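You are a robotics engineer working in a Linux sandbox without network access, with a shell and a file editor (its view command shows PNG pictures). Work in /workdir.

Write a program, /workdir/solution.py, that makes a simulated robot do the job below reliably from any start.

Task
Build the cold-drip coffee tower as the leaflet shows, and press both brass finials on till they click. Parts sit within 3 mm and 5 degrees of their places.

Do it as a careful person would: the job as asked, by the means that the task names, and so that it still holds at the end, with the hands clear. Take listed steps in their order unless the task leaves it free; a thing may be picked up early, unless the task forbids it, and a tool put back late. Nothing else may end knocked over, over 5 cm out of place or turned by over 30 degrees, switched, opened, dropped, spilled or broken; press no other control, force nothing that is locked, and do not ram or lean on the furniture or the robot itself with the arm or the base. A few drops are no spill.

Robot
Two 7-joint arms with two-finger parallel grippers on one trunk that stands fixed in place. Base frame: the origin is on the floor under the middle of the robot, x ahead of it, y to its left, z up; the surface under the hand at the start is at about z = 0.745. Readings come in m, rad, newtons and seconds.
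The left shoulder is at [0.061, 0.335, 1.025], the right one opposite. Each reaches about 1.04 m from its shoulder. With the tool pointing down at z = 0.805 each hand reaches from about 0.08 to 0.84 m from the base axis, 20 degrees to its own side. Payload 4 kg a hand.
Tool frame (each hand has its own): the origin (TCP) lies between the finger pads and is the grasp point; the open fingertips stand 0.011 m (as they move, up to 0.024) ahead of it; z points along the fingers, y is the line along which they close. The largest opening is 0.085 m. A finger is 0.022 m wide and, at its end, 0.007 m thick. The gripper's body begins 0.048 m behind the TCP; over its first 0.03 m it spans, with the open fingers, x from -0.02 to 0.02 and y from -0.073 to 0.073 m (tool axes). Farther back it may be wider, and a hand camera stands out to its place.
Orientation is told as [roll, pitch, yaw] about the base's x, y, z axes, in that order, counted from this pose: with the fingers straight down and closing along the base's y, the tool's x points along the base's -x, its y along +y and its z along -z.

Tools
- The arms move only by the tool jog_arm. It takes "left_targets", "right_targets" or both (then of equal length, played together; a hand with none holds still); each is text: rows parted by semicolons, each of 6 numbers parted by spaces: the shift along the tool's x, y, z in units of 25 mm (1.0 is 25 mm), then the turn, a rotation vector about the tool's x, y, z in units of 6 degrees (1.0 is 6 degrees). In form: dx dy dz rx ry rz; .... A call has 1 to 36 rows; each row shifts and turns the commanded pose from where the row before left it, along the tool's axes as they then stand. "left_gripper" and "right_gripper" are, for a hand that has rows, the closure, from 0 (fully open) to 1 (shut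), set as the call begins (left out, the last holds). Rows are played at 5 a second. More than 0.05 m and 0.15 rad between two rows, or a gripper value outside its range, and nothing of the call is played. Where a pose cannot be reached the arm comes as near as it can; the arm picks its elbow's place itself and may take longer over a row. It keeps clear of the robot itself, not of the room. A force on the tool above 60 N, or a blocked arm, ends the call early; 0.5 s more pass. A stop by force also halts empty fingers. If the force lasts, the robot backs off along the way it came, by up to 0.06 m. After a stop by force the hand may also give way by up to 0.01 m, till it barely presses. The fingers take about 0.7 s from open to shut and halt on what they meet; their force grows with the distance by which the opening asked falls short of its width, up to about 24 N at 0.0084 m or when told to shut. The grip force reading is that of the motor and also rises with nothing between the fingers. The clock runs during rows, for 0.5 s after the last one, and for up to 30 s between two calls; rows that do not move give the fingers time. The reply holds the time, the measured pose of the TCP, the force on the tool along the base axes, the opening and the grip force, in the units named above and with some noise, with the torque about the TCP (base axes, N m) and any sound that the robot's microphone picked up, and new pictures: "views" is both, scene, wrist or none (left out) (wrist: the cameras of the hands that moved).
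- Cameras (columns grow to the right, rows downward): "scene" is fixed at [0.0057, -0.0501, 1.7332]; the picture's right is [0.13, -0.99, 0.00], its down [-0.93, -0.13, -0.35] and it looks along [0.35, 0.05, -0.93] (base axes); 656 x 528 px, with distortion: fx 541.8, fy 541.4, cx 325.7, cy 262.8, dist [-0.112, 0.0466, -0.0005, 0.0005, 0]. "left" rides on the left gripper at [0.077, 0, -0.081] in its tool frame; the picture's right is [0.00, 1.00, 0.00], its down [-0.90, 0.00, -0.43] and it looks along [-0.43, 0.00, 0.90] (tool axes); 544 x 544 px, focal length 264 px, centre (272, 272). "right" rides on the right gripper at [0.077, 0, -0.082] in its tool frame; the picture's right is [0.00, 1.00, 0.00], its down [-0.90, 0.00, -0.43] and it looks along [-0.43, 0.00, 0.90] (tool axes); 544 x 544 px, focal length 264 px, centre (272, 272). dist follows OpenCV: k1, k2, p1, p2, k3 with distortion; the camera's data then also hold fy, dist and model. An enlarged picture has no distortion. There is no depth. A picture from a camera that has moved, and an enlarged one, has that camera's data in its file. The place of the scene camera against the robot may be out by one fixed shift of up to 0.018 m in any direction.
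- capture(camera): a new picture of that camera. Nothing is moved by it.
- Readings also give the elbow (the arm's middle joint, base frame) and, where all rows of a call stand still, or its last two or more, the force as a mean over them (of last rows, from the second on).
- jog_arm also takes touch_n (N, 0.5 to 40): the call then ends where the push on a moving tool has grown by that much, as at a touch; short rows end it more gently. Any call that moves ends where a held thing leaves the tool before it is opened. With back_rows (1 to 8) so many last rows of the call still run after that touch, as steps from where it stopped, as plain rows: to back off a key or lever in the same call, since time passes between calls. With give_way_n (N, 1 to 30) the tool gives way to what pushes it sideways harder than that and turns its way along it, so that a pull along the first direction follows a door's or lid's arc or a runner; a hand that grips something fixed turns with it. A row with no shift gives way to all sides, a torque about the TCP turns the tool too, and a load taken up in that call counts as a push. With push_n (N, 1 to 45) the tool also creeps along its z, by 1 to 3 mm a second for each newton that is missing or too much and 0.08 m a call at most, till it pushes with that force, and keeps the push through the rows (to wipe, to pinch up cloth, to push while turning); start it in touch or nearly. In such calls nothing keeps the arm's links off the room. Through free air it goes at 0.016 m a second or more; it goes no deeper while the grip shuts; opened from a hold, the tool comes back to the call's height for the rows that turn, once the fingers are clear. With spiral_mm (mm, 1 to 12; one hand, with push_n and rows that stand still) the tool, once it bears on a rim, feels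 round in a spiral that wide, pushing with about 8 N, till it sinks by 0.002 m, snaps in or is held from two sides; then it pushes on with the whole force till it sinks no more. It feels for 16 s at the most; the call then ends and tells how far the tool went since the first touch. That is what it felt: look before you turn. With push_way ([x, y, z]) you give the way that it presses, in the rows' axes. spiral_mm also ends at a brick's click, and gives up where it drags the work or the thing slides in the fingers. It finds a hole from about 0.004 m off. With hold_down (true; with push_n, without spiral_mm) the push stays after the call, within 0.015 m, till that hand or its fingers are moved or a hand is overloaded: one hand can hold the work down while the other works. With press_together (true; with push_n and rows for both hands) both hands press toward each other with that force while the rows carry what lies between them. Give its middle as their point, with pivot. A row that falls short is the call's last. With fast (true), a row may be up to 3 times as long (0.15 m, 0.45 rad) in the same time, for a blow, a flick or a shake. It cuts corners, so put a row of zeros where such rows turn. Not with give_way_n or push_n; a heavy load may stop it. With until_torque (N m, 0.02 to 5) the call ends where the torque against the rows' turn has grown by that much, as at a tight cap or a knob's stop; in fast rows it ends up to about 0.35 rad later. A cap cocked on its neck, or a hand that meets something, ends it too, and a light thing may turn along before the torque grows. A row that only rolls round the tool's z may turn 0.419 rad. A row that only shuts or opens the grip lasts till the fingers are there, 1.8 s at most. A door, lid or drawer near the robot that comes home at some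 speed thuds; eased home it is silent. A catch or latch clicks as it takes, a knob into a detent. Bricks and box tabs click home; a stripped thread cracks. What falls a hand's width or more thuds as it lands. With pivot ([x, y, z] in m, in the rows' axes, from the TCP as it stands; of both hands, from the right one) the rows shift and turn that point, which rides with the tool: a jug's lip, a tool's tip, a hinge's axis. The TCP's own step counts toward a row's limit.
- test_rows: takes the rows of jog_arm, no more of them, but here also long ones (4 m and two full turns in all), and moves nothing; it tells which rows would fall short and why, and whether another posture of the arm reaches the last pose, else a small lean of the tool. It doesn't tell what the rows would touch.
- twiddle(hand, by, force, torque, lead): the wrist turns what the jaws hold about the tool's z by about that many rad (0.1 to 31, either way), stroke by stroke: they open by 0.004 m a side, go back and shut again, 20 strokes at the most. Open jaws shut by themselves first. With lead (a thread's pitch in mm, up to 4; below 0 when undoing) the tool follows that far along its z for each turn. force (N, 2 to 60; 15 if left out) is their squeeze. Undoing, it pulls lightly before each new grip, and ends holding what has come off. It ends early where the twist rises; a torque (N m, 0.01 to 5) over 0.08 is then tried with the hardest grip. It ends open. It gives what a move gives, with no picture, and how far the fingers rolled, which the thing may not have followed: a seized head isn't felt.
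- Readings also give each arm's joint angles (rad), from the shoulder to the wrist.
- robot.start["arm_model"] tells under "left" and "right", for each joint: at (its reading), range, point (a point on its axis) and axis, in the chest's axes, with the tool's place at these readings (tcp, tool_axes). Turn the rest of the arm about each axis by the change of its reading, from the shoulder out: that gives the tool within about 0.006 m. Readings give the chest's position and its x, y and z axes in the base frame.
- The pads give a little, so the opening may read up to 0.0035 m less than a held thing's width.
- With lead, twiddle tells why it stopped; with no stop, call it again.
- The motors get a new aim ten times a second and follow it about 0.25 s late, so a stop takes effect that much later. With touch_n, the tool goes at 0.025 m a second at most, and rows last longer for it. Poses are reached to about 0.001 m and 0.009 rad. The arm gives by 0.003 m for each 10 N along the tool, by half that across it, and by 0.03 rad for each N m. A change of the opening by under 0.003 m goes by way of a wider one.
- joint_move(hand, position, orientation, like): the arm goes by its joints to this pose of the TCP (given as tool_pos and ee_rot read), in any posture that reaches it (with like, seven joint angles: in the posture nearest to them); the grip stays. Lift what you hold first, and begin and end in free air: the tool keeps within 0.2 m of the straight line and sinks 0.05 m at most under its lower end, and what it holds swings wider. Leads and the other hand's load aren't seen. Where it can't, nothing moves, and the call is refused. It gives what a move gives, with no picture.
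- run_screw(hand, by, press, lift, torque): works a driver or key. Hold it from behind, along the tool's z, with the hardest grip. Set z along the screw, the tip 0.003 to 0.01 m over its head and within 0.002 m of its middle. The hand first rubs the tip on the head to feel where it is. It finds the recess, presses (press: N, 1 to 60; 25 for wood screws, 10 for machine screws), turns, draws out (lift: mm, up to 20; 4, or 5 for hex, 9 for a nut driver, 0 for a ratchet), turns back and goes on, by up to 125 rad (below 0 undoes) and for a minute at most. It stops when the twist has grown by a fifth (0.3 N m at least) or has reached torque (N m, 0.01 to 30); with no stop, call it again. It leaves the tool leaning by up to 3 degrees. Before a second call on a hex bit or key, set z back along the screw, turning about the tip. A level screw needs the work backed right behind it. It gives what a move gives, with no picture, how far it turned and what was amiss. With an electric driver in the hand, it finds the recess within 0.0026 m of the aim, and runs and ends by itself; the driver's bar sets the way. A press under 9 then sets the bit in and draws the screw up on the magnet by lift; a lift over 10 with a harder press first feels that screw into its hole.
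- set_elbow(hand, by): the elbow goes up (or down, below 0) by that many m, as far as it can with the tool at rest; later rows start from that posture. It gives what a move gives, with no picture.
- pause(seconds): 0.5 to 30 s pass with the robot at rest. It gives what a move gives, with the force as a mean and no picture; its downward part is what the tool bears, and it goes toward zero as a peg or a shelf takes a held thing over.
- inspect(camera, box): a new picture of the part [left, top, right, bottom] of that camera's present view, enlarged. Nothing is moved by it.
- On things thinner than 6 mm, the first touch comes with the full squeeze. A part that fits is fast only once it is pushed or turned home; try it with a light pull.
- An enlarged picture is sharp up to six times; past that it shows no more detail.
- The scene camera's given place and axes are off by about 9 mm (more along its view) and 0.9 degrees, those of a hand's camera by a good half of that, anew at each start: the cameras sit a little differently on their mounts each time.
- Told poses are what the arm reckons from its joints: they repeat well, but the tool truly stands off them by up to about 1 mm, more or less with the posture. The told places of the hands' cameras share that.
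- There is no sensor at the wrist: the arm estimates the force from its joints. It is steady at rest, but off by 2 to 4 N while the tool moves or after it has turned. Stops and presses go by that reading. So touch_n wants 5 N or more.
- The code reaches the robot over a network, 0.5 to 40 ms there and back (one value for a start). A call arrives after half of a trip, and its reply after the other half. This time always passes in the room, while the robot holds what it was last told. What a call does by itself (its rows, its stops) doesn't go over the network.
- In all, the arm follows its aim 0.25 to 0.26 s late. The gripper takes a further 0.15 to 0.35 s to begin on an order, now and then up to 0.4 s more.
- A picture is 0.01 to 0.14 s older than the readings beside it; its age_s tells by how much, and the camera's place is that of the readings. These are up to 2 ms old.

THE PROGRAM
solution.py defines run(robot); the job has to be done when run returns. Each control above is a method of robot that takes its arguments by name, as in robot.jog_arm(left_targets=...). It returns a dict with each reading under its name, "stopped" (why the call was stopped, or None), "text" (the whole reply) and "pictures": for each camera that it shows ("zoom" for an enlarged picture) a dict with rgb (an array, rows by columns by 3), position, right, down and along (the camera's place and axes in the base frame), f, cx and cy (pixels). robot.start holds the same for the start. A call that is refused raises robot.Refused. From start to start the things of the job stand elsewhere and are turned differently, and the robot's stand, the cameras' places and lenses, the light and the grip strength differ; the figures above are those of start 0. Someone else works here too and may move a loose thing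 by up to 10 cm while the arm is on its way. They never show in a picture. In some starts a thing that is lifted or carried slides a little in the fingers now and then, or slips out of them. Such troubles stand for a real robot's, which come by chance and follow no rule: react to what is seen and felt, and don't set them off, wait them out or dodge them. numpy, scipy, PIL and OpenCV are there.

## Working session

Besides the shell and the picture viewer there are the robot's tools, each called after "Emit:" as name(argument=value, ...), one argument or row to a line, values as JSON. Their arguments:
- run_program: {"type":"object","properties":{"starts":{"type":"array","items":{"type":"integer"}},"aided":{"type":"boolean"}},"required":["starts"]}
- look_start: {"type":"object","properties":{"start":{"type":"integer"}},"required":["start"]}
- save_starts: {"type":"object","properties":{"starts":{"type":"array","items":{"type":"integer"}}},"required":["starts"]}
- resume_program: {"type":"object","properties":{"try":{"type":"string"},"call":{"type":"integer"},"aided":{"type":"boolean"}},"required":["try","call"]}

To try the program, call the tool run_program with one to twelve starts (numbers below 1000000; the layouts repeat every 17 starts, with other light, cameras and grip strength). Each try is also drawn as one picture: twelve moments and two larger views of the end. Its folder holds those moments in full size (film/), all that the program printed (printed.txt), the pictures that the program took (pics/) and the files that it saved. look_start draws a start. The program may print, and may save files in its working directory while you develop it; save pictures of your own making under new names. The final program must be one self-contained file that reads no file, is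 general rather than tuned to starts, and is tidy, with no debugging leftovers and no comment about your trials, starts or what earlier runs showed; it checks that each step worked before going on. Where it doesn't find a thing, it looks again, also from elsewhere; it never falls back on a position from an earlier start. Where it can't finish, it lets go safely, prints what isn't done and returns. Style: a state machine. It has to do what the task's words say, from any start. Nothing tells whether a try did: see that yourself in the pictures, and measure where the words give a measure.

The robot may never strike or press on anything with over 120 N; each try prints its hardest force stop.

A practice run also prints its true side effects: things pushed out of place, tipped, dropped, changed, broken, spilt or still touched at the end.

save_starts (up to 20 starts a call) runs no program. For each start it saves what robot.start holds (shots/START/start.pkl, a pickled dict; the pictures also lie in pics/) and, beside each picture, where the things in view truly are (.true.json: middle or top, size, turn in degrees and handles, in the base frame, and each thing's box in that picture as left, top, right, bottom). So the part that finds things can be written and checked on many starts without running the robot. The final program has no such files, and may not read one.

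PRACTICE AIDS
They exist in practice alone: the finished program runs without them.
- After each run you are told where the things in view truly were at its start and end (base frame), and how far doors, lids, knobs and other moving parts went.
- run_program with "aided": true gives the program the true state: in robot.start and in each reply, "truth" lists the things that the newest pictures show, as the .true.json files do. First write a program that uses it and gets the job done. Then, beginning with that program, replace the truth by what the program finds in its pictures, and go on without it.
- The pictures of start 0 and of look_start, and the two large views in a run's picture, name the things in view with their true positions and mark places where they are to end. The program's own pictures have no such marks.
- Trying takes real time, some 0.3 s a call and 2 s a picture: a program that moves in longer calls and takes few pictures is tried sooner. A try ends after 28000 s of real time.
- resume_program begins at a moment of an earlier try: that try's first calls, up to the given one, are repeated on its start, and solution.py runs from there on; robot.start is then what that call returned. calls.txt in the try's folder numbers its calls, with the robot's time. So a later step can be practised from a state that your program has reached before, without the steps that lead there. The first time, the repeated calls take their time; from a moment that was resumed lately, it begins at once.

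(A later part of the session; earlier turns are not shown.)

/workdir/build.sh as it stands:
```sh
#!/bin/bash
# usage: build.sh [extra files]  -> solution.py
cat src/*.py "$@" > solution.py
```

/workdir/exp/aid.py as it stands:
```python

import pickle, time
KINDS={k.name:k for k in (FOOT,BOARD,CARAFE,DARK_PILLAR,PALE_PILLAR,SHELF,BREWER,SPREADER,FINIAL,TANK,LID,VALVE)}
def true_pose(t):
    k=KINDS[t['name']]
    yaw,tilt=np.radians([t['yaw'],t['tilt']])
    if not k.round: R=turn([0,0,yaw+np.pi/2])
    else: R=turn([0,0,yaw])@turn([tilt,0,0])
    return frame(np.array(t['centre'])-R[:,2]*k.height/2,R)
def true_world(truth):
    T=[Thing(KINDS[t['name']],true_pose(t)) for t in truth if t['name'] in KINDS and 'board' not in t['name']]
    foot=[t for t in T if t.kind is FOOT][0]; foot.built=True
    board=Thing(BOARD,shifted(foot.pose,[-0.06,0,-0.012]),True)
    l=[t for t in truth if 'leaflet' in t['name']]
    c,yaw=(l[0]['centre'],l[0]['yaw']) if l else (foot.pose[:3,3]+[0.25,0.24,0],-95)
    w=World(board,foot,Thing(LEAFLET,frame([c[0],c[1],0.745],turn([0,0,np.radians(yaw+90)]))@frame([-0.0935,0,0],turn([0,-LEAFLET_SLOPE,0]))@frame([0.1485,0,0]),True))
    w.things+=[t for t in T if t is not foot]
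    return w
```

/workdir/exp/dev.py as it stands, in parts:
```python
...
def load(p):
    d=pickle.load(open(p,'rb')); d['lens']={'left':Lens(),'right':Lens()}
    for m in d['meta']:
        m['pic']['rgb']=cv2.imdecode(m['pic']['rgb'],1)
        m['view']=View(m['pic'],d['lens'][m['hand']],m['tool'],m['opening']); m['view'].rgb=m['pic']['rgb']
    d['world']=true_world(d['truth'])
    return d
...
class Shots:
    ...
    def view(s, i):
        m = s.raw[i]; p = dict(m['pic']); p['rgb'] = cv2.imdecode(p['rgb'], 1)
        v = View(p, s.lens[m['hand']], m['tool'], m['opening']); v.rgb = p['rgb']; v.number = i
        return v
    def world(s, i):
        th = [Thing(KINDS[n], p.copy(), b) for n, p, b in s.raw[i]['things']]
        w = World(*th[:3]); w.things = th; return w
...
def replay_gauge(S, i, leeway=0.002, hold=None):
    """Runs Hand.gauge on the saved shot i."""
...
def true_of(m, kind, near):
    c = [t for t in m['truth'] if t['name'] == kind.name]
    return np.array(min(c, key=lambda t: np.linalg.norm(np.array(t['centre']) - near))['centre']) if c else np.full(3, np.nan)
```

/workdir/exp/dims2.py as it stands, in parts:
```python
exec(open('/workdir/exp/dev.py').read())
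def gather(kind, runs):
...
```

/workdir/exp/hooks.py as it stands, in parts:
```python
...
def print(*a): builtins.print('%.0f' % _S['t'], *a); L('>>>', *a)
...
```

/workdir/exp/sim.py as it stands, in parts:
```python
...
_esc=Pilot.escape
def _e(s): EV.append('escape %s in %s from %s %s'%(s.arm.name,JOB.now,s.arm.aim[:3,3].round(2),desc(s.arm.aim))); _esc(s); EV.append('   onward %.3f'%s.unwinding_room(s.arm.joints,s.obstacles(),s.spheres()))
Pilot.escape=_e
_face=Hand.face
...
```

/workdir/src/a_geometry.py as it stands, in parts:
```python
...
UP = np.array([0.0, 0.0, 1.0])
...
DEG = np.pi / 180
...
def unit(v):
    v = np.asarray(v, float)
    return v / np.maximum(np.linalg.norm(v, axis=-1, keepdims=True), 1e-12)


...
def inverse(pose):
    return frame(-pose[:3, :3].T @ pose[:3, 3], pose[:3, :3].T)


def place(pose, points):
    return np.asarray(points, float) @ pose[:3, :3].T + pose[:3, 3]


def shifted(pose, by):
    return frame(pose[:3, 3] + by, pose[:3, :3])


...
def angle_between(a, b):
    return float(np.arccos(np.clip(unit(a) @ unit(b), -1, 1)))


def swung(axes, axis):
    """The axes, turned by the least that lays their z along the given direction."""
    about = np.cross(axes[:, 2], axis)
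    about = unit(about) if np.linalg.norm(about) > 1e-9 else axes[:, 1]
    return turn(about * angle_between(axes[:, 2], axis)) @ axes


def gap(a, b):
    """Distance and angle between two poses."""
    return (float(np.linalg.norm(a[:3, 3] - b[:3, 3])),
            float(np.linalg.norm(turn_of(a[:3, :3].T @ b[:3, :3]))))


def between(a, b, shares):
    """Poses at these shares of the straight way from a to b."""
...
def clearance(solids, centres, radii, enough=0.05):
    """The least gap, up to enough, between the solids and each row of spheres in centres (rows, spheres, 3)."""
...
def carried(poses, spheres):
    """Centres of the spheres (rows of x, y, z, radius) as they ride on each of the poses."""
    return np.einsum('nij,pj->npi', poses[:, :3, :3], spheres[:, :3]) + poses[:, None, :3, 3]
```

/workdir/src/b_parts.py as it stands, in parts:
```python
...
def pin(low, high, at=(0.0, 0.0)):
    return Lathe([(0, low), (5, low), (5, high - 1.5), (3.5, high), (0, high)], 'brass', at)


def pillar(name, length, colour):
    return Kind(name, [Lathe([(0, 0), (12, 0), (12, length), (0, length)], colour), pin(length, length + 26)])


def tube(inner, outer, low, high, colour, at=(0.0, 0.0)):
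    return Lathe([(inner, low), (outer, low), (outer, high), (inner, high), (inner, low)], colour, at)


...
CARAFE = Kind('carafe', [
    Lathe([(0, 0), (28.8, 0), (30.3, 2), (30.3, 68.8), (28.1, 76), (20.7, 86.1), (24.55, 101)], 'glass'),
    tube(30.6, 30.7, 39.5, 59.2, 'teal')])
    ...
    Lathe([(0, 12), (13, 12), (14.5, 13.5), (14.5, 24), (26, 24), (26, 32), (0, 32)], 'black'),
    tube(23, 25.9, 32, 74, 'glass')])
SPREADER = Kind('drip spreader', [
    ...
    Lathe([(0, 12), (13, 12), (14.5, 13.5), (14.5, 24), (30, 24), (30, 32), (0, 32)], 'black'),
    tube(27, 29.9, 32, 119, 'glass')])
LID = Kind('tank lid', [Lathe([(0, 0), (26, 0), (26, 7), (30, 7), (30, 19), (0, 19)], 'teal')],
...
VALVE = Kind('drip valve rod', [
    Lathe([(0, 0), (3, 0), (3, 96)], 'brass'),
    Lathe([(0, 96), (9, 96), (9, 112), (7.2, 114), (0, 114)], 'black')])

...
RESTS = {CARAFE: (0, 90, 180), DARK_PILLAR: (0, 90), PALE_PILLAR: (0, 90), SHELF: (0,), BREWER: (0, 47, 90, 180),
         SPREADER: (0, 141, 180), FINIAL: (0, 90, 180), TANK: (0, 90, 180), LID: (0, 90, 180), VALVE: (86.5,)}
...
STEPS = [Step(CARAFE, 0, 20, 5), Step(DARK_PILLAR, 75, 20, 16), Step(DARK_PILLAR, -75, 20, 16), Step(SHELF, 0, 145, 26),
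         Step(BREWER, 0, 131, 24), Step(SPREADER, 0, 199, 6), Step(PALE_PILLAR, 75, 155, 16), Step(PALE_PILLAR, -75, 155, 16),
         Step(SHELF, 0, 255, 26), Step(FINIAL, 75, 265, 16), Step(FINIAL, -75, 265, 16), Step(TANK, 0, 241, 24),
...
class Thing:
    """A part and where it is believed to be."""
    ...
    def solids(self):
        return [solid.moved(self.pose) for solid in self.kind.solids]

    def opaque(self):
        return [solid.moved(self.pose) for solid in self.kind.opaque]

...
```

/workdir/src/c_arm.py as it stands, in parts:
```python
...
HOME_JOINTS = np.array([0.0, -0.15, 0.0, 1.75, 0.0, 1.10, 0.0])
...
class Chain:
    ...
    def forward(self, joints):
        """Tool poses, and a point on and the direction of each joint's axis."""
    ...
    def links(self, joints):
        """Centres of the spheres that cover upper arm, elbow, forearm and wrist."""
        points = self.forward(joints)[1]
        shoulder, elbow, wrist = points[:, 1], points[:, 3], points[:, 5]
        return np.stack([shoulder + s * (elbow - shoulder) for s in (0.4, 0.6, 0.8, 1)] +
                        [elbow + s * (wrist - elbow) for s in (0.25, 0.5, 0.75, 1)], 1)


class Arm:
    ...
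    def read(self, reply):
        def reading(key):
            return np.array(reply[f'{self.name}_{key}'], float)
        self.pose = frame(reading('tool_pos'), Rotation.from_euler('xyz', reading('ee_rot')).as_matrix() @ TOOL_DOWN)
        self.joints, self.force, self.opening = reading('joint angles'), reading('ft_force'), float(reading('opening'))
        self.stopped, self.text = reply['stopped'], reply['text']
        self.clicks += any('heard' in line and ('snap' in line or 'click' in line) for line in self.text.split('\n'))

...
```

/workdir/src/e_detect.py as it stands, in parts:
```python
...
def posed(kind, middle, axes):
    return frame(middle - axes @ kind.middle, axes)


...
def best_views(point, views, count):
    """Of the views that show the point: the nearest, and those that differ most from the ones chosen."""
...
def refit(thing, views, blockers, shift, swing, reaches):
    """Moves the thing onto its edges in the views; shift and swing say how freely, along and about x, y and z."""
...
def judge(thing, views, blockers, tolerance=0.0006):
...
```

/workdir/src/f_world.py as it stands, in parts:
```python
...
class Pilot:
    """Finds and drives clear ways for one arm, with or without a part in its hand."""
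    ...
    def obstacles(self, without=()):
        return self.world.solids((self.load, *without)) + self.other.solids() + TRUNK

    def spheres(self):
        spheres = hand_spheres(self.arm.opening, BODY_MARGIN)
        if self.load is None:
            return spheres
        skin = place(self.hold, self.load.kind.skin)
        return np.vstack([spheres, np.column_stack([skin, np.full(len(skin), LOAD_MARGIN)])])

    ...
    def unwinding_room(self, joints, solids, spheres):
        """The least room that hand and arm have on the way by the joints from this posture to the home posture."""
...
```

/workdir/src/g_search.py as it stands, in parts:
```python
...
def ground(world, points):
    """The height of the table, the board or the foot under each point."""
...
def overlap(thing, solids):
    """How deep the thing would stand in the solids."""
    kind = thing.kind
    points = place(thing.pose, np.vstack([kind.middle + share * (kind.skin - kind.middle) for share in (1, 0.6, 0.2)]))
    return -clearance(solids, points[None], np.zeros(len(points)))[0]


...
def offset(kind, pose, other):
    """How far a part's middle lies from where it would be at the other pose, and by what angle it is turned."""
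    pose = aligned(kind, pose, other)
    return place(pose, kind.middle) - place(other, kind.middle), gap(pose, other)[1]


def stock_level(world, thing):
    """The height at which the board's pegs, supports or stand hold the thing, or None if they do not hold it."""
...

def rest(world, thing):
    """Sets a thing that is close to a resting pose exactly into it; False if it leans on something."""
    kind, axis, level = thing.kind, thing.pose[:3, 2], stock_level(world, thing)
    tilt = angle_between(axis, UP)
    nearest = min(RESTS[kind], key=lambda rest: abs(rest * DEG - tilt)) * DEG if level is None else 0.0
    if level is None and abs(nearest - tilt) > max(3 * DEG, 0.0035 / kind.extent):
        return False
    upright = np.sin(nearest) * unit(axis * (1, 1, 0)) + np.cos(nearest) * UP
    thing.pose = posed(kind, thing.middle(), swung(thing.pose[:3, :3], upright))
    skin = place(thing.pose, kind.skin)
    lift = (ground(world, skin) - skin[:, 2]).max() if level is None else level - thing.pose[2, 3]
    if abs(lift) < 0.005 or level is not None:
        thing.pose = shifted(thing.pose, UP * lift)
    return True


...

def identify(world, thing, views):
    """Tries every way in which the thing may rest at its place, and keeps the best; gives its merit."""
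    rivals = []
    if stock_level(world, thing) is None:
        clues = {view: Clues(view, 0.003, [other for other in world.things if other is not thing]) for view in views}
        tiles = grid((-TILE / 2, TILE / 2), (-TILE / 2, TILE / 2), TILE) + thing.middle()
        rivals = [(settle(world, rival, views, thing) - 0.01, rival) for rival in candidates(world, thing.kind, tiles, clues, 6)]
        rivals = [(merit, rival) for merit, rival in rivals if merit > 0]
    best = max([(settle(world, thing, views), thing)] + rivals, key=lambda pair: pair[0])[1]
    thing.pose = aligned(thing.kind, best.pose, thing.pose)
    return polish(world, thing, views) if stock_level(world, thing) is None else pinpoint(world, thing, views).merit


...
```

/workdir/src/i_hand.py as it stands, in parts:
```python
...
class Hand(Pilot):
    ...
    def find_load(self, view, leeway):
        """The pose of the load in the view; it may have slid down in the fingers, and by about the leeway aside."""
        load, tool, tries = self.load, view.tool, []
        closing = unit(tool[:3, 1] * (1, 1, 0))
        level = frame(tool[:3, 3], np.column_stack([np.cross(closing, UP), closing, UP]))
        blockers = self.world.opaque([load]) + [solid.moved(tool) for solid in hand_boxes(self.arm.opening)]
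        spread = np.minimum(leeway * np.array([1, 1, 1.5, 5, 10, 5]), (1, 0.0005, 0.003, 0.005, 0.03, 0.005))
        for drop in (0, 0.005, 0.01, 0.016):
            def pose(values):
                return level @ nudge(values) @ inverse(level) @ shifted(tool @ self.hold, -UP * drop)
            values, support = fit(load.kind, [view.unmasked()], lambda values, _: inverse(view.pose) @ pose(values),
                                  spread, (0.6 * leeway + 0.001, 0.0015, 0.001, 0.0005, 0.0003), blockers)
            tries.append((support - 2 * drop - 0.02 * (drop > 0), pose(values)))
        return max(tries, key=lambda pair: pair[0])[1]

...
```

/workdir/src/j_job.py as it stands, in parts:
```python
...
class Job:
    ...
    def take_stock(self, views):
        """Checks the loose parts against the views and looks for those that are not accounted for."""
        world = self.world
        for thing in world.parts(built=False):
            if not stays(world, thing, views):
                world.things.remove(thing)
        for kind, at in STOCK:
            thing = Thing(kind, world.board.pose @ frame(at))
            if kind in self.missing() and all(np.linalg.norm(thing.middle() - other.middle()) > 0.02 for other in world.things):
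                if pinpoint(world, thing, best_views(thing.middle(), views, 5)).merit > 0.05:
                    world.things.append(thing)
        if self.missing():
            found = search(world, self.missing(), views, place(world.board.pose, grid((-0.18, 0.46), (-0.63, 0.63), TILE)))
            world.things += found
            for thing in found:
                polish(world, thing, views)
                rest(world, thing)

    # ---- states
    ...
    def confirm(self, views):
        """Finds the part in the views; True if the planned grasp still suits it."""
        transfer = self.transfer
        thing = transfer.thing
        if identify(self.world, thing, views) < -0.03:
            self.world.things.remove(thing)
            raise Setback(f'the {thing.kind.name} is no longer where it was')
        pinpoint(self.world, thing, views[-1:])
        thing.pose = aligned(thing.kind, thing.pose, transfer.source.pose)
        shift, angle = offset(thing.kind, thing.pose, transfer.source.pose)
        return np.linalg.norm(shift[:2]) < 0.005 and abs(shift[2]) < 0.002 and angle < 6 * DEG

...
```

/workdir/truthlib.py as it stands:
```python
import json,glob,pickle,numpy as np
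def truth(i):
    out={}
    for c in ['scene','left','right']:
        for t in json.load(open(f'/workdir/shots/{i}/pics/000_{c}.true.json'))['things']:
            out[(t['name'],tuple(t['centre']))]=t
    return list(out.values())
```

```bash
cd /workdir && python3 - <<'E'
def sub(f,a,b):
    s=open(f).read(); assert s.count(a)==1,(f,a,s.count(a)); open(f,'w').write(s.replace(a,b))
f='src/b_parts.py'
sub(f,"(5, low), (5, high - 1.5)","(4.8, low), (4.8, high - 1.3)")
sub(f,"[(0, 0), (12, 0), (12, length), (0, length)]","[(0, 0), (11.9, 0), (11.9, length), (0, length)]")
sub(f,"tube(23, 25.9, 32, 74","tube(23, 26.1, 32, 74")
sub(f,"tube(27, 29.9, 32, 119","tube(27.1, 30.1, 32, 119")
sub(f,"[(0, 0), (3, 0), (3, 96)]","[(0, 0), (2.85, 0), (2.85, 96)]")
sub(f,"[(0, 96), (9, 96), (9, 112), (7.2, 114), (0, 114)]","[(0, 96), (8.85, 96), (8.85, 111.8), (7, 114), (0, 114)]")
s=open('src/g_search.py').read()
a=s.index("def rest(world"); b=s.index("def identify")
s=s[:a]+'''def at_rest(world, thing, views):
    """The nearest pose at which the thing rests on a level, as the views would see it; None if it can only lean there."""
    kind, axis, middle, level = thing.kind, thing.pose[:3, 2], thing.middle(), stock_level(world, thing)
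    tilt = DEG * min(RESTS[kind], key=lambda rest: abs(rest * DEG - angle_between(axis, UP))) if level is None else 0.0
    pose = posed(kind, middle, swung(thing.pose[:3, :3], np.sin(tilt) * unit(axis * (1, 1, 0)) + np.cos(tilt) * UP))
    lift = ground(world, middle[None])[0] - place(pose, kind.skin)[:, 2].min() if level is None else level - pose[2, 3]
    sight = sum((unit(view.pose[:3, 3] - middle) for view in views), 0.2 * UP)
    pose = shifted(pose, lift * sight / sight[2])
    return pose if level is not None or overlap(Thing(kind, pose), world.solids([thing])) < 0.003 else None


def pinpoint(world, thing, views):
    """Fits a thing to the views, at rest on a level unless it clearly lies otherwise; gives the verdict on it."""
    blockers, resting, tries = world.opaque([thing]), at_rest(world, thing, views), []
    starts = [] if resting is None else [(resting, 0.0002, (0.001, 0.001, 0.1), 0.07)]
    if resting is None or gap(resting, thing.pose) > (0.001,) or gap(resting, thing.pose)[1] > DEG:
        starts.append((thing.pose, 0.002, 0.05, 0.0))
    for pose, rise, swing, favour in starts:
        trial = Thing(thing.kind, pose)
        refit(trial, views, blockers, (0.004, 0.004, rise), swing, (0.003, 0.002, 0.001, 0.0006))
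        verdict = judge(trial, views, blockers, 0.0008)
        tries.append((verdict.merit + favour, verdict, trial.pose))
    _, verdict, thing.pose = max(tries, key=lambda entry: entry[0])
    return verdict


'''+s[b:]
s=s.replace("    if resting is None or gap(resting, thing.pose) > (0.001,) or gap(resting, thing.pose)[1] > DEG:","    if resting is None or np.any(np.array(gap(resting, thing.pose)) > (0.002, 2 * DEG)):")
open('src/g_search.py','w').write(s)
sub('src/j_job.py',"                rest(world, thing)\n","                pinpoint(world, thing, best_views(thing.middle(), views, 5))\n")
sub('src/j_job.py',"""        return np.linalg.norm(shift[:2]) < 0.005 and abs(shift[2]) < 0.002 and angle < 6 * DEG""",
"""        return max(np.linalg.norm(shift[:2]) / 0.005, abs(shift[2]) / 0.002, angle / (6 * DEG)) < max(1, self.attempts[self.step] / 3)""")
sub('src/i_hand.py',"""        spread = np.minimum(leeway * np.array([1, 1, 1.5, 5, 10, 5]), (1, 0.0005, 0.003, 0.005, 0.03, 0.005))
        for drop in (0, 0.005, 0.01, 0.016):
""","""        for drop in (0, 0.004, 0.009, 0.015):
            spread = np.minimum(leeway * np.array([1, 1, 5, 5, 10, 5]), (1, 0.0005, 0.003 if drop else 0.0005, 0.005, 0.03, 0.005))

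""")
sub('src/i_hand.py',"""            tries.append((support - 2 * drop - 0.02 * (drop > 0), pose(values)))
""","""            if not drop or values[2] < drop - 0.0015:
                tries.append((support - 2 * drop - 0.02 * (drop > 0), pose(values)))
""")
E
grep -n "rest(" src/*.py exp/aid.py
cat > exp/gauges.py <<'E'
exec(open('/workdir/exp/dev.py').read())
for run in sys.argv[1:]:
  S=Shots(run); hold=None
  for i,m in enumerate(S.raw):
    if m['state']!='seat': hold=None; continue
    first=hold is None
    r,h,v,b=replay_gauge(S,i,0.002 if first else 0.0005,hold)
    k=h.load.kind; s,ang=offset(k,h.load.pose,m['tool']@(m['hold'] if hold is None else hold)); hold=h.hold
    tr=true_of(m,k,h.load.middle()); 
    nxt=next(x for x in S.raw[i:] if x['state']!='seat'); end=true_of(nxt,k,place(m['goal'][0],k.middle))
    move=place(r@inverse(m['tool']),h.load.middle())-h.load.middle()
    if first: print('\n',i,k.name[-8:],'slid',(s*1000).round(1),'%.1f'%np.degrees(ang),'landing',end=' ')
    print(((tr+move-end)*1000).round(1),end='')
E
python3 exp/gauges.py 014 015_start21
cat > /tmp/a.py <<'E'
exec(open('exp/dev.py').read())
for run in ('015_start30','015_start31'):
    S=Shots(run)
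    for i in (21,23,24):
        m=S.raw[i]; W=S.world(i); t=W.things[m['target']]; v=S.view(i)
        a=identify(W,t,[v]); b=pinpoint(W,t,[v]); print(run,i,a,b.merit,(t.middle()-true_of(m,CARAFE,0))*1000)
E
echo; python3 /tmp/a.py
```

```text
src/g_search.py:174:def at_rest(world, thing, views):
src/g_search.py:187:    blockers, resting, tries = world.opaque([thing]), at_rest(world, thing, views), []

 23 carafe slid [1.  0.2 0.4] 0.1 landing [-0.8  0.5  0. ][-1.4  0.9  0. ]
 29 k pillar slid [-2.7  0.3  0.5] 0.1 landing [ 1.1 -0.2  1. ][0.9 0.6 1.2]
 35 k pillar slid [-0.2  0.3  0.3] 0.1 landing [0.5 0.5 0.2][ 0.8 -0.4  0.4]
 41 er shelf slid [ 0.8 -0.2  0.3] 0.1 landing [ 0.3  1.8 -0.9][-0.1  1.  -0.7]
 47 cylinder slid [0.4 0.7 0.6] 0.0 landing [ 1.8  0.2 -1.2][ 1.8  1.  -0.6]
 53 spreader slid [0.9 0.6 0.3] 0.5 landing [-1.3  0.7  1.3][-0.6  0.2  1.5]
 59 e pillar slid [ 0.4 -0.6  0.4] 0.5 landing [0.4 0.1 0.2][0.2 0.1 0.9]
 65 e pillar slid [ 0.7 -1.   0.6] 0.1 landing [-0.4 -0.1 -0.3][-0.6  0.1 -1.2]
 71 er shelf slid [0.2 0.1 0.3] 0.1 landing [-0.2 -0.8 -1.4][ 0.7 -1.5 -1.5]
 77 s finial slid [ 1.  -0.   0.2] 0.3 landing [ 0.6  1.  -1.2][ 0.7  0.2 -2.2]
 83 s finial slid [-0.  -0.2  0.3] 0.2 landing [ 0.9  1.3 -0.2][1.1 1.7 0.5]
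 104 ter tank slid [1.3 0.5 0.1] 0.3 landing [-1.  -0.2  0.3][-1.5 -0.2 -0.3]
 110 tank lid slid [-0.1 -0.4  0.5] 0.4 landing [-0.1  1.2 -0.4][-0.1  0.1  0.1]
 116 alve rod slid [-1.8 -0.2  0.4] 1.2 landing [-0.5 -0.9 -0.4][ 1.4 -1.2 -0.3][ 1.  -0.5  0.4][ 1.3 -0.8 -0.4]
 27 carafe slid [-1.1 -0.2 -0.5] 0.2 landing [-0.3  0.8 -1.2][-0.2  0.3 -0.4][-0.1  0.8 -1.1][-0.3  0.4 -0. ][-0.6  0.  -0.3][-0.   0.3 -0.3][ 0.2  0.3 -0.3][-0.7  0.6 -0.7]
 43 k pillar slid [-0.2  0.4  0.5] 0.3 landing [-0.1  0.1  0.9][ 0.2 -0.1  0.5]
 49 k pillar slid [-1.9 -0.2  0.8] 0.2 landing [ 0.2 -0.2  0.7][0.8 0.1 0.2]
 55 er shelf slid [-0.1 -0.3  0.2] 0.2 landing [-1.   0.1 -2.1][-0.7 -0.1 -2. ]
 61 cylinder slid [-0.3 -0.7 -0. ] 0.8 landing [ 0.2 -1.  -0.4][-0.5 -0.2 -0.9]
 67 spreader slid [-1.4  0.1  0.2] 0.5 landing [ 1.2 -0.   2.3][1.2 0.1 2. ]
 73 e pillar slid [-0.4 -0.7  0.4] 0.0 landing [ 0.9  0.9 -0.9][ 0.7  0.1 -0.6]
 79 e pillar slid [-0.2 -0.8  0.4] 0.1 landing [ 1.9  0.3 -0.1][ 1.3  0.1 -0.7]
 85 er shelf slid [-0.1 -0.2  0.3] 0.5 landing [ 0.7 -0.9 -0.4][-0.4 -1.  -0.6]
 91 s finial slid [-0.  -0.3 -0. ] 0.9 landing [ 1.4 -1.2 -0.8][ 1.6 -0.9 -0.2]
 97 s finial slid [ 0.5 -0.   0.4] 0.4 landing [ 1.3  1.1 -0.1][1.9 1.4 0.1]
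 103 ter tank slid [1.1 0.2 0.2] 0.4 landing [-0.7 -0.5  0. ][-0.8 -0.4  0.1]
 109 tank lid slid [0.6 0.4 0.6] 0.2 landing [0.6 0.  0.6][0.7 0.2 0.3]
 115 alve rod slid [-1.3 -1.3  0.1] 0.1 landing [-0.  -0.5  0.2][-0.3 -0.7  0.4]
015_start30 21 0.34569146189902533 0.35090353004402847 [2.01 0.11 1.  ]
015_start30 23 0.29708166128258695 0.297248643845896 [1.95 0.26 1.02]
015_start30 24 0.19509827783960682 0.21137789775989368 [2.49 0.21 0.99]
015_start31 21 0.3134886003949315 0.31743893135999607 [ 0.04 -0.68  0.53]
015_start31 23 0.304338618265247 0.32369630736254235 [ 0.16 -0.73  0.51]
015_start31 24 0.293806763379049 0.29657674760514285 [0.13 0.61 0.59]
```

```bash
cd /workdir && sed -i 's/Step(SPREADER, 0, 199, 6)/Step(SPREADER, 0, 198, 6)/' src/b_parts.py && python3 - <<'E'
s=open('exp/sim.py').read()
s=s.replace("EV.append('   onward %.3f'%s.unwinding_room(s.arm.joints,s.obstacles(),s.spheres()))","EV.append('   onward %s q %s'%(terms(s),s.arm.joints.round(1)))")
s=s.replace("Pilot.escape=_e","""def terms(s):
    chain=s.arm.chain; joints=s.arm.joints; solids=s.obstacles(); spheres=s.spheres()
    postures = joints + np.linspace(0, 1, 16)[:, None] * (HOME_JOINTS - joints)
    tools = chain.forward(postures)[0]
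    stray = np.linalg.norm(tools[:, :3, 3] - between(tools[0], tools[-1], np.linspace(0, 1, 16))[:, :3, 3], axis=1)
    return np.round([clearance(solids, carried(tools, spheres), spheres[:, 3], 0.12).min(),clearance(solids, chain.links(postures), chain.LINK_RADII, 0.12).min() + 0.04,0.25 - stray.max(), tools[:, 2, 3].min() - tools[[0, -1], 2, 3].min() + 0.12],2)
Pilot.escape=_e""")
open('exp/sim.py','w').write(s)
E
./build.sh exp/hooks.py; (OMP_NUM_THREADS=1 timeout 2400 python3 -u exp/sim.py 0 1 2 3 5 6 7 8 9 10 11 12 15 > /tmp/sim.txt 2>&1 &)
```

```text
(no output)
```

Emit:
run_program(
  starts=[47,48,33],
  aided=true,
)

```text
start 47: the program ran to its end; ended at 1762 s after 1017 calls; force stops 0; side effects: none; picture: runs/016_start47/film.png
truly, at the start (base frame, m): carafe middle [0.319, 0.202, 0.807], turned -99.0 degrees; long dark pillar middle [0.49, 0.145, 0.832], turned -90.0 degrees; short pale pillar middle [0.49, -0.235, 0.82], turned -90.0 degrees; tower shelf middle [0.285, 0.05, 0.774], turned -90.0 degrees; long dark pillar middle [0.49, 0.085, 0.832], turned -90.0 degrees; short pale pillar middle [0.49, -0.295, 0.82], turned -90.0 degrees; tower shelf middle [0.285, -0.2, 0.774], turned -90.0 degrees; short brew cylinder middle [0.364, 0.301, 0.782], turned -176.0 degrees; drip spreader middle [0.434, 0.075, 0.77], turned -169.0 degrees; tall water tank middle [0.384, -0.3, 0.816], turned -113.0 degrees; tank lid middle [0.395, -0.439, 0.762], turned 44.0 degrees; drip valve rod middle [0.285, -0.365, 0.816], turned -90.0 degrees; brass finial middle [0.571, -0.147, 0.757], turned -65.0 degrees; brass finial middle [0.552, -0.34, 0.757], turned -98.0 degrees; drip tower leaflet middle [0.699, 0.09, 0.878], turned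 -83.0 degrees; slate foot middle [0.445, -0.075, 0.775], turned -90.0 degrees
truly, at the end (base frame, m): carafe middle [0.445, -0.075, 0.827], turned -54.0 degrees; long dark pillar middle [0.445, -0.149, 0.852], turned -105.0 degrees; short pale pillar middle [0.445, -0.149, 0.975], turned -121.0 degrees; tower shelf middle [0.445, -0.074, 0.907], turned -90.0 degrees; long dark pillar middle [0.445, 0.001, 0.852], turned 121.0 degrees; short pale pillar middle [0.445, 0.001, 0.975], turned 135.0 degrees; tower shelf middle [0.445, -0.075, 1.017], turned -90.0 degrees; short brew cylinder middle [0.446, -0.075, 0.925], turned -11.0 degrees; drip spreader middle [0.446, -0.074, 0.968], turned -53.0 degrees; tall water tank middle [0.384, -0.3, 0.816], turned -113.0 degrees; tank lid middle [0.395, -0.439, 0.762], turned 44.0 degrees; drip valve rod middle [0.285, -0.365, 0.816], turned -90.0 degrees; brass finial middle [0.453, -0.163, 1.034], turned -93.0 degrees; brass finial middle [0.445, 0.001, 1.035], turned 67.0 degrees
1582 The brass finial is not in its place.
1737 Not found: brass finial
1762 Not done: brass finial, tall water tank, tank lid, drip valve rod

start 48: the program ran to its end; ended at 1107 s after 606 calls; force stops 0; side effects: none; picture: runs/016_start48/film.png
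truly, at the start (base frame, m): carafe middle [0.486, 0.296, 0.807], turned 113.0 degrees; long dark pillar middle [0.49, 0.195, 0.832], turned -90.0 degrees; short pale pillar middle [0.49, -0.185, 0.82], turned -90.0 degrees; tower shelf middle [0.285, 0.1, 0.774], turned -90.0 degrees; long dark pillar middle [0.49, 0.135, 0.832], turned -90.0 degrees; short pale pillar middle [0.49, -0.245, 0.82], turned -90.0 degrees; tower shelf middle [0.285, -0.15, 0.774], turned -90.0 degrees; short brew cylinder middle [0.272, 0.261, 0.794], turned -131.0 degrees; drip spreader middle [0.416, 0.164, 0.77], turned 116.0 degrees; tall water tank middle [0.389, -0.327, 0.816], turned 68.0 degrees; tank lid middle [0.582, -0.233, 0.754], turned 104.0 degrees; drip valve rod middle [0.285, -0.315, 0.816], turned -90.0 degrees; brass finial middle [0.557, -0.041, 0.757], turned -117.0 degrees; brass finial middle [0.252, -0.302, 0.769], turned 88.0 degrees; slate foot middle [0.445, -0.025, 0.775], turned -90.0 degrees; drip tower leaflet middle [0.68, 0.256, 0.878], turned -84.0 degrees
truly, at the end (base frame, m): carafe middle [0.445, -0.025, 0.827], turned -112.0 degrees; long dark pillar middle [0.445, -0.1, 0.852], turned -60.0 degrees; short pale pillar middle [0.445, -0.1, 0.975], turned -120.0 degrees; tower shelf middle [0.445, -0.025, 0.907], turned -90.0 degrees; long dark pillar middle [0.445, 0.05, 0.852], turned 135.0 degrees; short pale pillar middle [0.445, 0.05, 0.975], turned 135.0 degrees; tower shelf middle [0.446, -0.026, 1.017], turned -90.0 degrees; short brew cylinder middle [0.446, -0.025, 0.925], turned -131.0 degrees; drip spreader middle [0.446, -0.025, 0.968], turned -3.0 degrees; tall water tank middle [0.446, -0.026, 1.057], turned 81.0 degrees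; tank lid middle [0.446, -0.026, 1.119], turned 58.0 degrees; drip valve rod middle [0.446, -0.027, 1.09], turned -149.0 degrees; brass finial middle [0.445, 0.05, 1.035], turned -162.0 degrees; brass finial middle [0.445, -0.1, 1.035], turned -2.0 degrees; drip tower leaflet middle [0.68, 0.256, 0.878], turned -84.0 degrees
1107 The tower is built and both finials clicked.

start 33: the program ran to its end; ended at 1431 s after 866 calls; force stops 0; side effects: none; picture: runs/016_start33/film.png
truly, at the start (base frame, m): carafe middle [0.28, 0.324, 0.807], turned -154.0 degrees; long dark pillar middle [0.49, 0.245, 0.832], turned -90.0 degrees; short pale pillar middle [0.49, -0.135, 0.82], turned -90.0 degrees; tower shelf middle [0.285, 0.15, 0.774], turned -90.0 degrees; long dark pillar middle [0.49, 0.185, 0.832], turned -90.0 degrees; short pale pillar middle [0.49, -0.195, 0.82], turned -90.0 degrees; tower shelf middle [0.285, -0.1, 0.774], turned -90.0 degrees; short brew cylinder middle [0.423, 0.439, 0.77], turned -1.0 degrees; drip spreader middle [0.503, 0.363, 0.77], turned 102.0 degrees; tall water tank middle [0.38, -0.453, 0.775], turned 5.0 degrees; tank lid middle [0.306, -0.344, 0.761], turned -56.0 degrees; drip valve rod middle [0.285, -0.265, 0.816], turned -90.0 degrees; brass finial middle [0.213, -0.208, 0.756], turned -95.0 degrees; brass finial middle [0.353, -0.091, 0.769], turned 174.0 degrees; slate foot middle [0.445, 0.025, 0.775], turned -90.0 degrees; beige parts board middle [0.385, 0.025, 0.8], turned -90.0 degrees
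truly, at the end (base frame, m): carafe middle [0.446, 0.025, 0.827], turned -20.0 degrees; long dark pillar middle [0.445, -0.05, 0.853], turned -1.0 degrees; short pale pillar middle [0.445, -0.049, 0.975], turned -105.0 degrees; tower shelf middle [0.445, 0.025, 0.907], turned -90.0 degrees; long dark pillar middle [0.445, 0.1, 0.852], turned 89.0 degrees; short pale pillar middle [0.445, 0.1, 0.975], turned -91.0 degrees; tower shelf middle [0.445, 0.025, 1.017], turned -90.0 degrees; short brew cylinder middle [0.445, 0.025, 0.925], turned 176.0 degrees; drip spreader middle [0.445, 0.024, 0.968], turned 177.0 degrees; tall water tank middle [0.38, -0.453, 0.775], turned 5.0 degrees; tank lid middle [0.306, -0.344, 0.761], turned -56.0 degrees; drip valve rod middle [0.285, -0.265, 0.816], turned -90.0 degrees; brass finial middle [0.213, -0.208, 0.756], turned -95.0 degrees; brass finial middle [0.445, 0.1, 1.035], turned 83.0 degrees; drip tower leaflet middle [0.689, 0.242, 0.878], turned -95.0 degrees
716 Setback: no grasp reaches the brass finial
809 Setback: no grasp reaches the brass finial
897 Setback: no grasp reaches the brass finial
986 Setback: no grasp reaches the brass finial
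1074 Setback: no grasp reaches the brass finial
1161 Setback: no grasp reaches the brass finial
1248 Setback: no grasp reaches the brass finial
1335 Setback: no grasp reaches the brass finial
1431 Not done: brass finial, tall water tank, tank lid, drip valve rod
```

```bash
cd /workdir; exp/brief.sh 016_start47 | cut -c1-250
```

```text
== 016_start47
 102 SURVEY call 81
 102 search cpu 34 10 ['carafe', 'short brew cylinder', 'drip spreader', 'brass finial', 'brass finial', 'tall water tank', 'tank lid'] [('carafe', [0.319, 0.204, 0.809], 0), ('short brew cylinder', [0.364, 0.303, 0.783], 1), ('drip spreader', [0.435
 102 PLAN 0 carafe [0.319,0.204,0.808] right (45.0,T) c4.3 90/45 135/44 #81
 166 PLAN 1 dark pillar [0.493,0.085,0.832] right (52.5,T) c3.0 104/52 -44/52 #105
 210 PLAN 2 dark pillar [0.491,0.148,0.832] right (37.5,T) c3.6 104/37 90/37 #131
 242 escape right
 292 PLAN 3 shelf [0.285,0.051,0.774] right (15.0,T) c2.1 90/15 90/14 #158
 333 PLAN 4 brew cylinder [0.364,0.304,0.782] left (15.0,T) c3.7 104/14 -89/15 #183
 392 PLAN 5 spreader [0.435,0.077,0.77] right (22.5,T) c7.0 -14/22 105/22 #217
 459 misfit drip spreader [55] 0.95 [ 0.5 -0.5 2.9] 0.6 err [-0.4 1.2 0.4] tilt 0/0
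 459 PLAN 6 pale pillar [0.491,-0.294,0.82] right (45.0,T) c3.7 104/45 -29/45 #250
 494 weak brass finial [56] 0.42 0.70 0.77
 552 PLAN 7 pale pillar [0.491,-0.233,0.82] right (52.5,T) c3.1 119/52 90/52 #289
 585 weak brass finial [62] 0.38 0.76 0.77
 615 misfit short pale pillar [67] 0.78 [-0.5 -2.2 2.3] 0.4 err [0.6 1.2 0.4] tilt 0/0
 615 PLAN 8 shelf [0.284,-0.199,0.774] left (15.0,T) c3.6 -90/15 -89/15 #318
 664 PLAN 9 finial [0.572,-0.145,0.758] right (30.0,T) c4.4 120/30 105/29 #349
 718 down [ 0.3 0.3 17.3] F [-0.4 -1.2 0.2] open 21.6
 726 down [ 0.2 0. 17.7] F [-0.3 -1.2 0.7] open 21.6
 734 down [ 1.3 -1.3 18. ] F [ 1.8 -0.4 -0.1] open 22.1
 742 down [ 0.4 2.4 18.5] F [ 0.4 -0.4 0.5] open 22.1
 750 down [ 2.4 1.3 19.3] F [-0.6 -0.5 0.6] open 22.1
 757 down [-1.3 -0.2 19.9] F [ 0.1 -0.2 1.1] open 22.1
 765 down [ 1.1 -3.3 20.5] F [-0.8 0.3 1.6] open 22.1
 772 down [-0.7 3.3 21. ] F [ 0.3 -0.9 0.5] open 22.1
 774 PUT_BACK call 420
 789 down [0. 0. 3.5] F [0.6 0.8 1.9] open 22.1
 793 PLAN 9 finial [0.571,-0.146,0.758] right (37.5,T) c5.0 120/37 105/37 #431
 841 down [ 0.8 0.3 16.7] F [0.5 0. 1.2] open 21.6
 850 down [ 0.5 0.4 17. ] F [-0.4 -0.9 0.5] open 21.6
 858 down [ 0.5 -1.8 17.6] F [-0.7 0.7 0.8] open 21.6
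 866 down [-0.1 2. 17.6] F [-0.3 0.7 0.9] open 21.6
 874 down [ 2.5 0.8 18.1] F [ 0.1 -0.7 0.2] open 21.6
 882 down [-1.2 0.2 18.5] F [ 0.2 -0.3 0.4] open 21.6
 889 down [ 1. -3.7 18.9] F [-0.2 0.5 0.9] open 21.6
 897 down [-0.3 3.7 19.5] F [-0.9 0.9 0. ] open 21.6
 899 PUT_BACK call 495
 913 down [ 0.2 -0.5 2.6] F [-1.3 -0.1 1.6] open 21.6
 917 PLAN 9 finial [0.553,-0.339,0.758] right (0.0,T) c5.1 5/0 165/0 #506
 982 PLAN 10 finial [0.57,-0.141,0.758] right (45.0,T) c5.1 120/45 90/44 #530
 1038 down [ 0.7 0.6 17.7] F [-0.4 -0.2 0.3] open 20.8
 1046 down [ 0.2 -0.3 18.2] F [ 0.4 -1.8 -0.3] open 20.8
 1054 down [ 0.5 -1.6 18.5] F [-0.2 -0.2 0.7] open 20.8
 1061 down [-0.3 1.3 19.6] F [0. 0. 0.8] open 20.8
 1068 down [ 2.2 -0.2 20. ] F [-0.1 0. 0.8] open 20.8
 1076 down [-1.4 -1. 20.2] F [0.2 0. 1.1] open 20.8
 1084 down [ 0.7 -4. 20. ] F [ 0.2 0. -0.5] open 20.8
 1091 down [ 0.2 3.2 20.8] F [-0.7 0.8 1.1] open 20.8
 1093 PUT_BACK call 602
 1108 down [-0.6 0.1 4.1] F [0.7 0.3 0.8] open 20.8
 1112 PLAN 10 finial [0.568,-0.145,0.758] right (22.5,T) c5.5 120/22 105/22 #613
 1152 down [ 0.3 0.3 16. ] F [-0.3 -0.6 1.3] open 20.8
 1161 down [ 0. -0.4 16.6] F [ 1.1 -0.4 1.3] open 20.8
 1170 down [ 0.5 -1.5 17.2] F [ 0. -0.9 1.2] open 20.8
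 1178 down [ 0.2 1.3 18. ] F [0.4 0.2 0.9] open 20.8
 1186 down [ 2.1 0.8 18.3] F [ 0.3 -0.8 0.7] open 20.8
 1194 down [-1.3 -0.9 18.7] F [-0.7 0.3 0.8] open 20.8
 1202 down [ 1.5 -3.6 18.9] F [-0.4 -0.5 0. ] open 20.8
 1210 down [-0.8 3.3 18.9] F [-0.3 -0.5 0.5] open 20.8
 1212 PUT_BACK call 677
 1226 down [0.1 0.2 3.5] F [-0.9 1.3 -0.7] open 20.8
 1230 PLAN 10 finial [0.566,-0.142,0.758] right (15.0,T) c6.0 150/15 120/14 #688
 1273 down [ 0.8 0.5 15. ] F [-0.1 -1.2 0. ] open 21.1
 1282 down [ 0. -0.4 15.3] F [0.2 0.8 0.1] open 21.1
 1290 down [ 0.7 -1.5 16.3] F [ 0.1 -0.7 1.3] open 21.1
 1299 down [-0.9 2.1 17.2] F [0. 0.4 0.4] open 21.1
 1307 down [ 2.1 1.2 17.2] F [-0.1 0.5 0.8] open 21.1
 1315 down [-1.5 -0.5 18.1] F [-0.6 -0.1 0.5] open 21.1
 1323 down [ 1.7 -2.6 18.1] F [ 0.2 -1.2 -1.4] open 21.1
 1331 down [-1.6 3.1 18.1] F [0.3 1.2 1.3] open 21.1
 1333 PUT_BACK call 753
 1348 down [-0.6 0.8 3.5] F [ 0.2 -1.2 1.5] open 21.1
 1352 PLAN 10 finial [0.564,-0.14,0.758] right (52.5,T) c6.5 120/52 90/52 #764
 1390 gauge #188 slid [-0.1 -2.9 0.2] 0.7 deg drift [-0.1 -0. -0.5] to go [ 0. 2.7 -40.5] err [-0.3 1.4 0.7] tilt 1/180
 1396 down [-0.4 -0.8 15.9] F [ 0.3 -0.3 0.6] open 21.1
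 1405 down [ 0.8 -0. 16.5] F [-0.8 -1.1 -0.2] open 21.1
 1413 down [-0. -1.5 17.2] F [0.5 0.2 0.7] open 21.1
 1421 down [ 0.5 2.3 18.1] F [-0.4 0.6 0.1] open 21.1
 1429 down [ 1.8 -0.6 18.5] F [0.3 0. 0.9] open 21.1
 1437 down [-1.8 -0.6 18.6] F [0. 0. 1.4] open 21.1
 1444 down [-0. -3.4 18.6] F [ 0.2 -0.4 0.7] open 21.1
 1452 down [ 0.3 3. 18.8] F [-0.4 0.5 0.3] open 21.1
 1454 PUT_BACK call 828
 1470 down [ 0.3 -0.4 3.3] F [-0.7 -0.1 0.9] open 21.1
 1474 PLAN 10 finial [0.563,-0.139,0.758] right (30.0,F) c7.1 135/30 105/29 #839
 1528 escape right
 1538 gauge #209 slid [-0.8 2.9 -2.2] 0.9 deg drift [ 1.2 -0.1 -0.2] to go [ -0.9 -2.5 -38.1] err [-3. 11.2 -1.6] tilt 1/179
 1558 misfit brass finial [211] 1.16 [ 3.3 -1.2 -3.2] 2.0 err [-7.4 14.2 0.9] tilt 0/180
 1582 misfit brass finial [212, 213, 214, 215] inf [-2. 0.4 4.2] 3.7 err [-7.4 14.2 0.9] tilt 0/180
 1582 >>> The brass finial is not in its place.
 1582 SURVEY call 896
 1620 search cpu 7 8 ['brass finial'] []
 1680 search cpu 11 16 ['brass finial'] []
 1737 search cpu 16 24 ['brass finial'] []
 1737 >>> Not found: brass finial
 1737 PLAN 10 finial [0.446,-0.149,1.035] right (30.0,F) c7.1 135/30 105/29 #1013
 1762 >>> Not done: brass finial, tall water tank, tank lid, drip valve rod
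 1762 END calls 1017 shots 240 cpu 477
```

```bash
cd /workdir && exp/brief.sh 016_start48 | cut -c1-200;  exp/brief.sh 016_start33 | cut -c1-600 | head -40
```

```text
== 016_start48
 100 SURVEY call 80
 100 search cpu 30 10 ['carafe', 'short brew cylinder', 'drip spreader', 'brass finial', 'brass finial', 'tall water tank', 'tank lid'] [('carafe', [0.486, 0.296, 0.81], 0), ('short brew cylinder', [0
 100 weak brass finial [15, 7, 5, 2, 3] 0.45 0.76 1.00
 176 search cpu 10 18 ['brass finial'] [('brass finial', [0.253, -0.303, 0.77], 7)]
 176 PLAN 0 carafe [0.487,0.297,0.808] left (45.0,T) c4.7 -104/44 30/44 #122
 244 PLAN 1 dark pillar [0.49,0.135,0.832] right (52.5,T) c3.3 119/52 -14/52 #157
 268 weak brass finial [34] 0.44 0.72 1.00
 268 confirm False [ 0. -0.2 -2.6] err [ 0.1 -0.2 -2.1] tilt 1/0
 268 PLAN 1 dark pillar [0.49,0.135,0.83] right (52.5,T) c3.4 120/51 -14/52 #170
 279 weak brass finial [36] 0.43 0.72 1.00
 279 confirm False [-0. 0.9 2.4] err [0.1 0.8 0.3] tilt 0/0
 279 PLAN 1 dark pillar [0.49,0.136,0.832] right (52.5,T) c3.3 119/52 -14/52 #175
 288 weak brass finial [38] 0.46 0.70 1.00
 320 PLAN 2 dark pillar [0.49,0.197,0.832] left (30.0,T) c3.9 -120/29 -89/30 #200
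 350 escape right
 395 PLAN 3 shelf [0.283,0.1,0.774] right (15.0,T) c2.0 89/15 90/14 #228
 442 PLAN 4 brew cylinder [0.27,0.262,0.794] right (45.0,T) c3.6 90/45 90/44 #257
 485 PLAN 5 spreader [0.417,0.163,0.77] left (0.0,T) c5.5 45/0 -74/0 #281
 549 PLAN 6 pale pillar [0.49,-0.245,0.82] right (45.0,T) c3.6 119/45 -14/45 #315
 593 weak brass finial [68] 0.45 0.72 1.00
 632 PLAN 7 pale pillar [0.49,-0.185,0.82] right (52.5,T) c2.7 120/52 90/52 #349
 686 misfit short pale pillar [79] 0.90 [-0.3 -2. 2.7] 0.3 err [-0.1 -1.1 0.3] tilt 0/0
 686 PLAN 8 shelf [0.283,-0.15,0.774] left (15.0,T) c2.9 -89/15 -89/15 #378
 731 PLAN 9 finial [0.558,-0.041,0.757] right (30.0,T) c5.5 150/30 105/29 #407
 810 PLAN 10 finial [0.25,-0.304,0.769] left (7.5,T) c15.4 0/7 -89/7 #445
 903 PLAN 11 tank [0.389,-0.328,0.816] right (22.5,T) c4.9 90/22 105/22 #485
 958 PLAN 12 lid [0.583,-0.233,0.754] right (15.0,T) c5.6 135/15 90/14 #516
 1009 PLAN 13 valve rod [0.284,-0.315,0.816] right (45.0,F) c6.7 149/45 90/44 #545
 1107 >>> The tower is built and both finials clicked.
 1107 END calls 606 shots 120 cpu 309
== 016_start33
 99 SURVEY call 79
 99 search cpu 29 10 ['carafe', 'short brew cylinder', 'drip spreader', 'brass finial', 'brass finial', 'tall water tank', 'tank lid'] [('carafe', [0.28, 0.324, 0.81], 1), ('short brew cylinder', [0.423, 0.439, 0.772], 90), ('drip spreader', [0.503, 0.363, 0.772], 2), ('brass finial', [0.353, -0.092, 0.77], 3), ('brass finial', [0.214, -0.21, 0.757], 109), ('tall water tank', [0.381, -0.455, 0
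 99 PLAN 0 carafe [0.279,0.324,0.808] left (52.5,F) c5.1 -104/52 29/52 #79
 188 PLAN 1 dark pillar [0.491,0.184,0.833] left (37.5,T) c3.7 59/37 -120/37 #118
 244 PLAN 2 dark pillar [0.49,0.246,0.833] left (37.5,T) c3.8 -74/37 14/37 #150
 286 PLAN 3 shelf [0.284,0.149,0.774] right (15.0,T) c2.6 90/14 89/14 #176
 333 PLAN 4 brew cylinder [0.423,0.44,0.771] left (52.5,T) c2.7 -90/37 -105/52 #204
 399 PLAN 5 spreader [0.504,0.362,0.77] left (0.0,T) c5.4 -135/0 -60/0 #243
 452 PLAN 6 pale pillar [0.491,-0.196,0.82] right (37.5,T) c3.3 90/37 89/37 #274
 527 PLAN 7 pale pillar [0.491,-0.136,0.82] right (52.5,T) c2.4 120/52 104/52 #303
 565 PLAN 8 shelf [0.284,-0.101,0.774] left (15.0,T) c2.9 -89/15 -90/15 #325
 583 weak brass finial [68] 0.35 0.69 0.95
 616 PLAN 9 finial [0.353,-0.092,0.77] left (30.0,T) c4.8 -14/30 -105/30 #357
 672 PLAN 10 finial [0.219,-0.21,0.756] right (75.0,T) c9.5 -151/17 -89/14 bearers 0 #386
 716 confirm False [-4.6 2.6 -0.8] err [ 1.2 0.9 -0.4] tilt 84/89
 716 >>> Setback: no grasp reaches the brass finial
 716 RECOVER call 398
 772 SURVEY call 421
 809 >>> Setback: no grasp reaches the brass finial
 809 RECOVER call 458
 860 SURVEY call 479
 897 >>> Setback: no grasp reaches the brass finial
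 897 RECOVER call 516
 949 SURVEY call 537
 986 >>> Setback: no grasp reaches the brass finial
 986 RECOVER call 574
 1038 SURVEY call 595
 1074 >>> Setback: no grasp reaches the brass finial
 1074 RECOVER call 632
 1125 misfit drip spreader [131, 132, 133, 134] 0.70 [ 0.8 -1.9 1.1] 0.6 err [0.2 0.3 0.7] tilt 0/0
 1125 SURVEY call 653
 1161 >>> Setback: no grasp reaches the brass finial
 1161 RECOVER call 690
 1213 SURVEY call 711
 1248 >>> Setback: no grasp reaches the brass finial
 1248 RECOVER call 747
 1298 SURVEY call 768
 1335 >>> Setback: no grasp reaches the brass finial
 1335 RECOVER call 805
```

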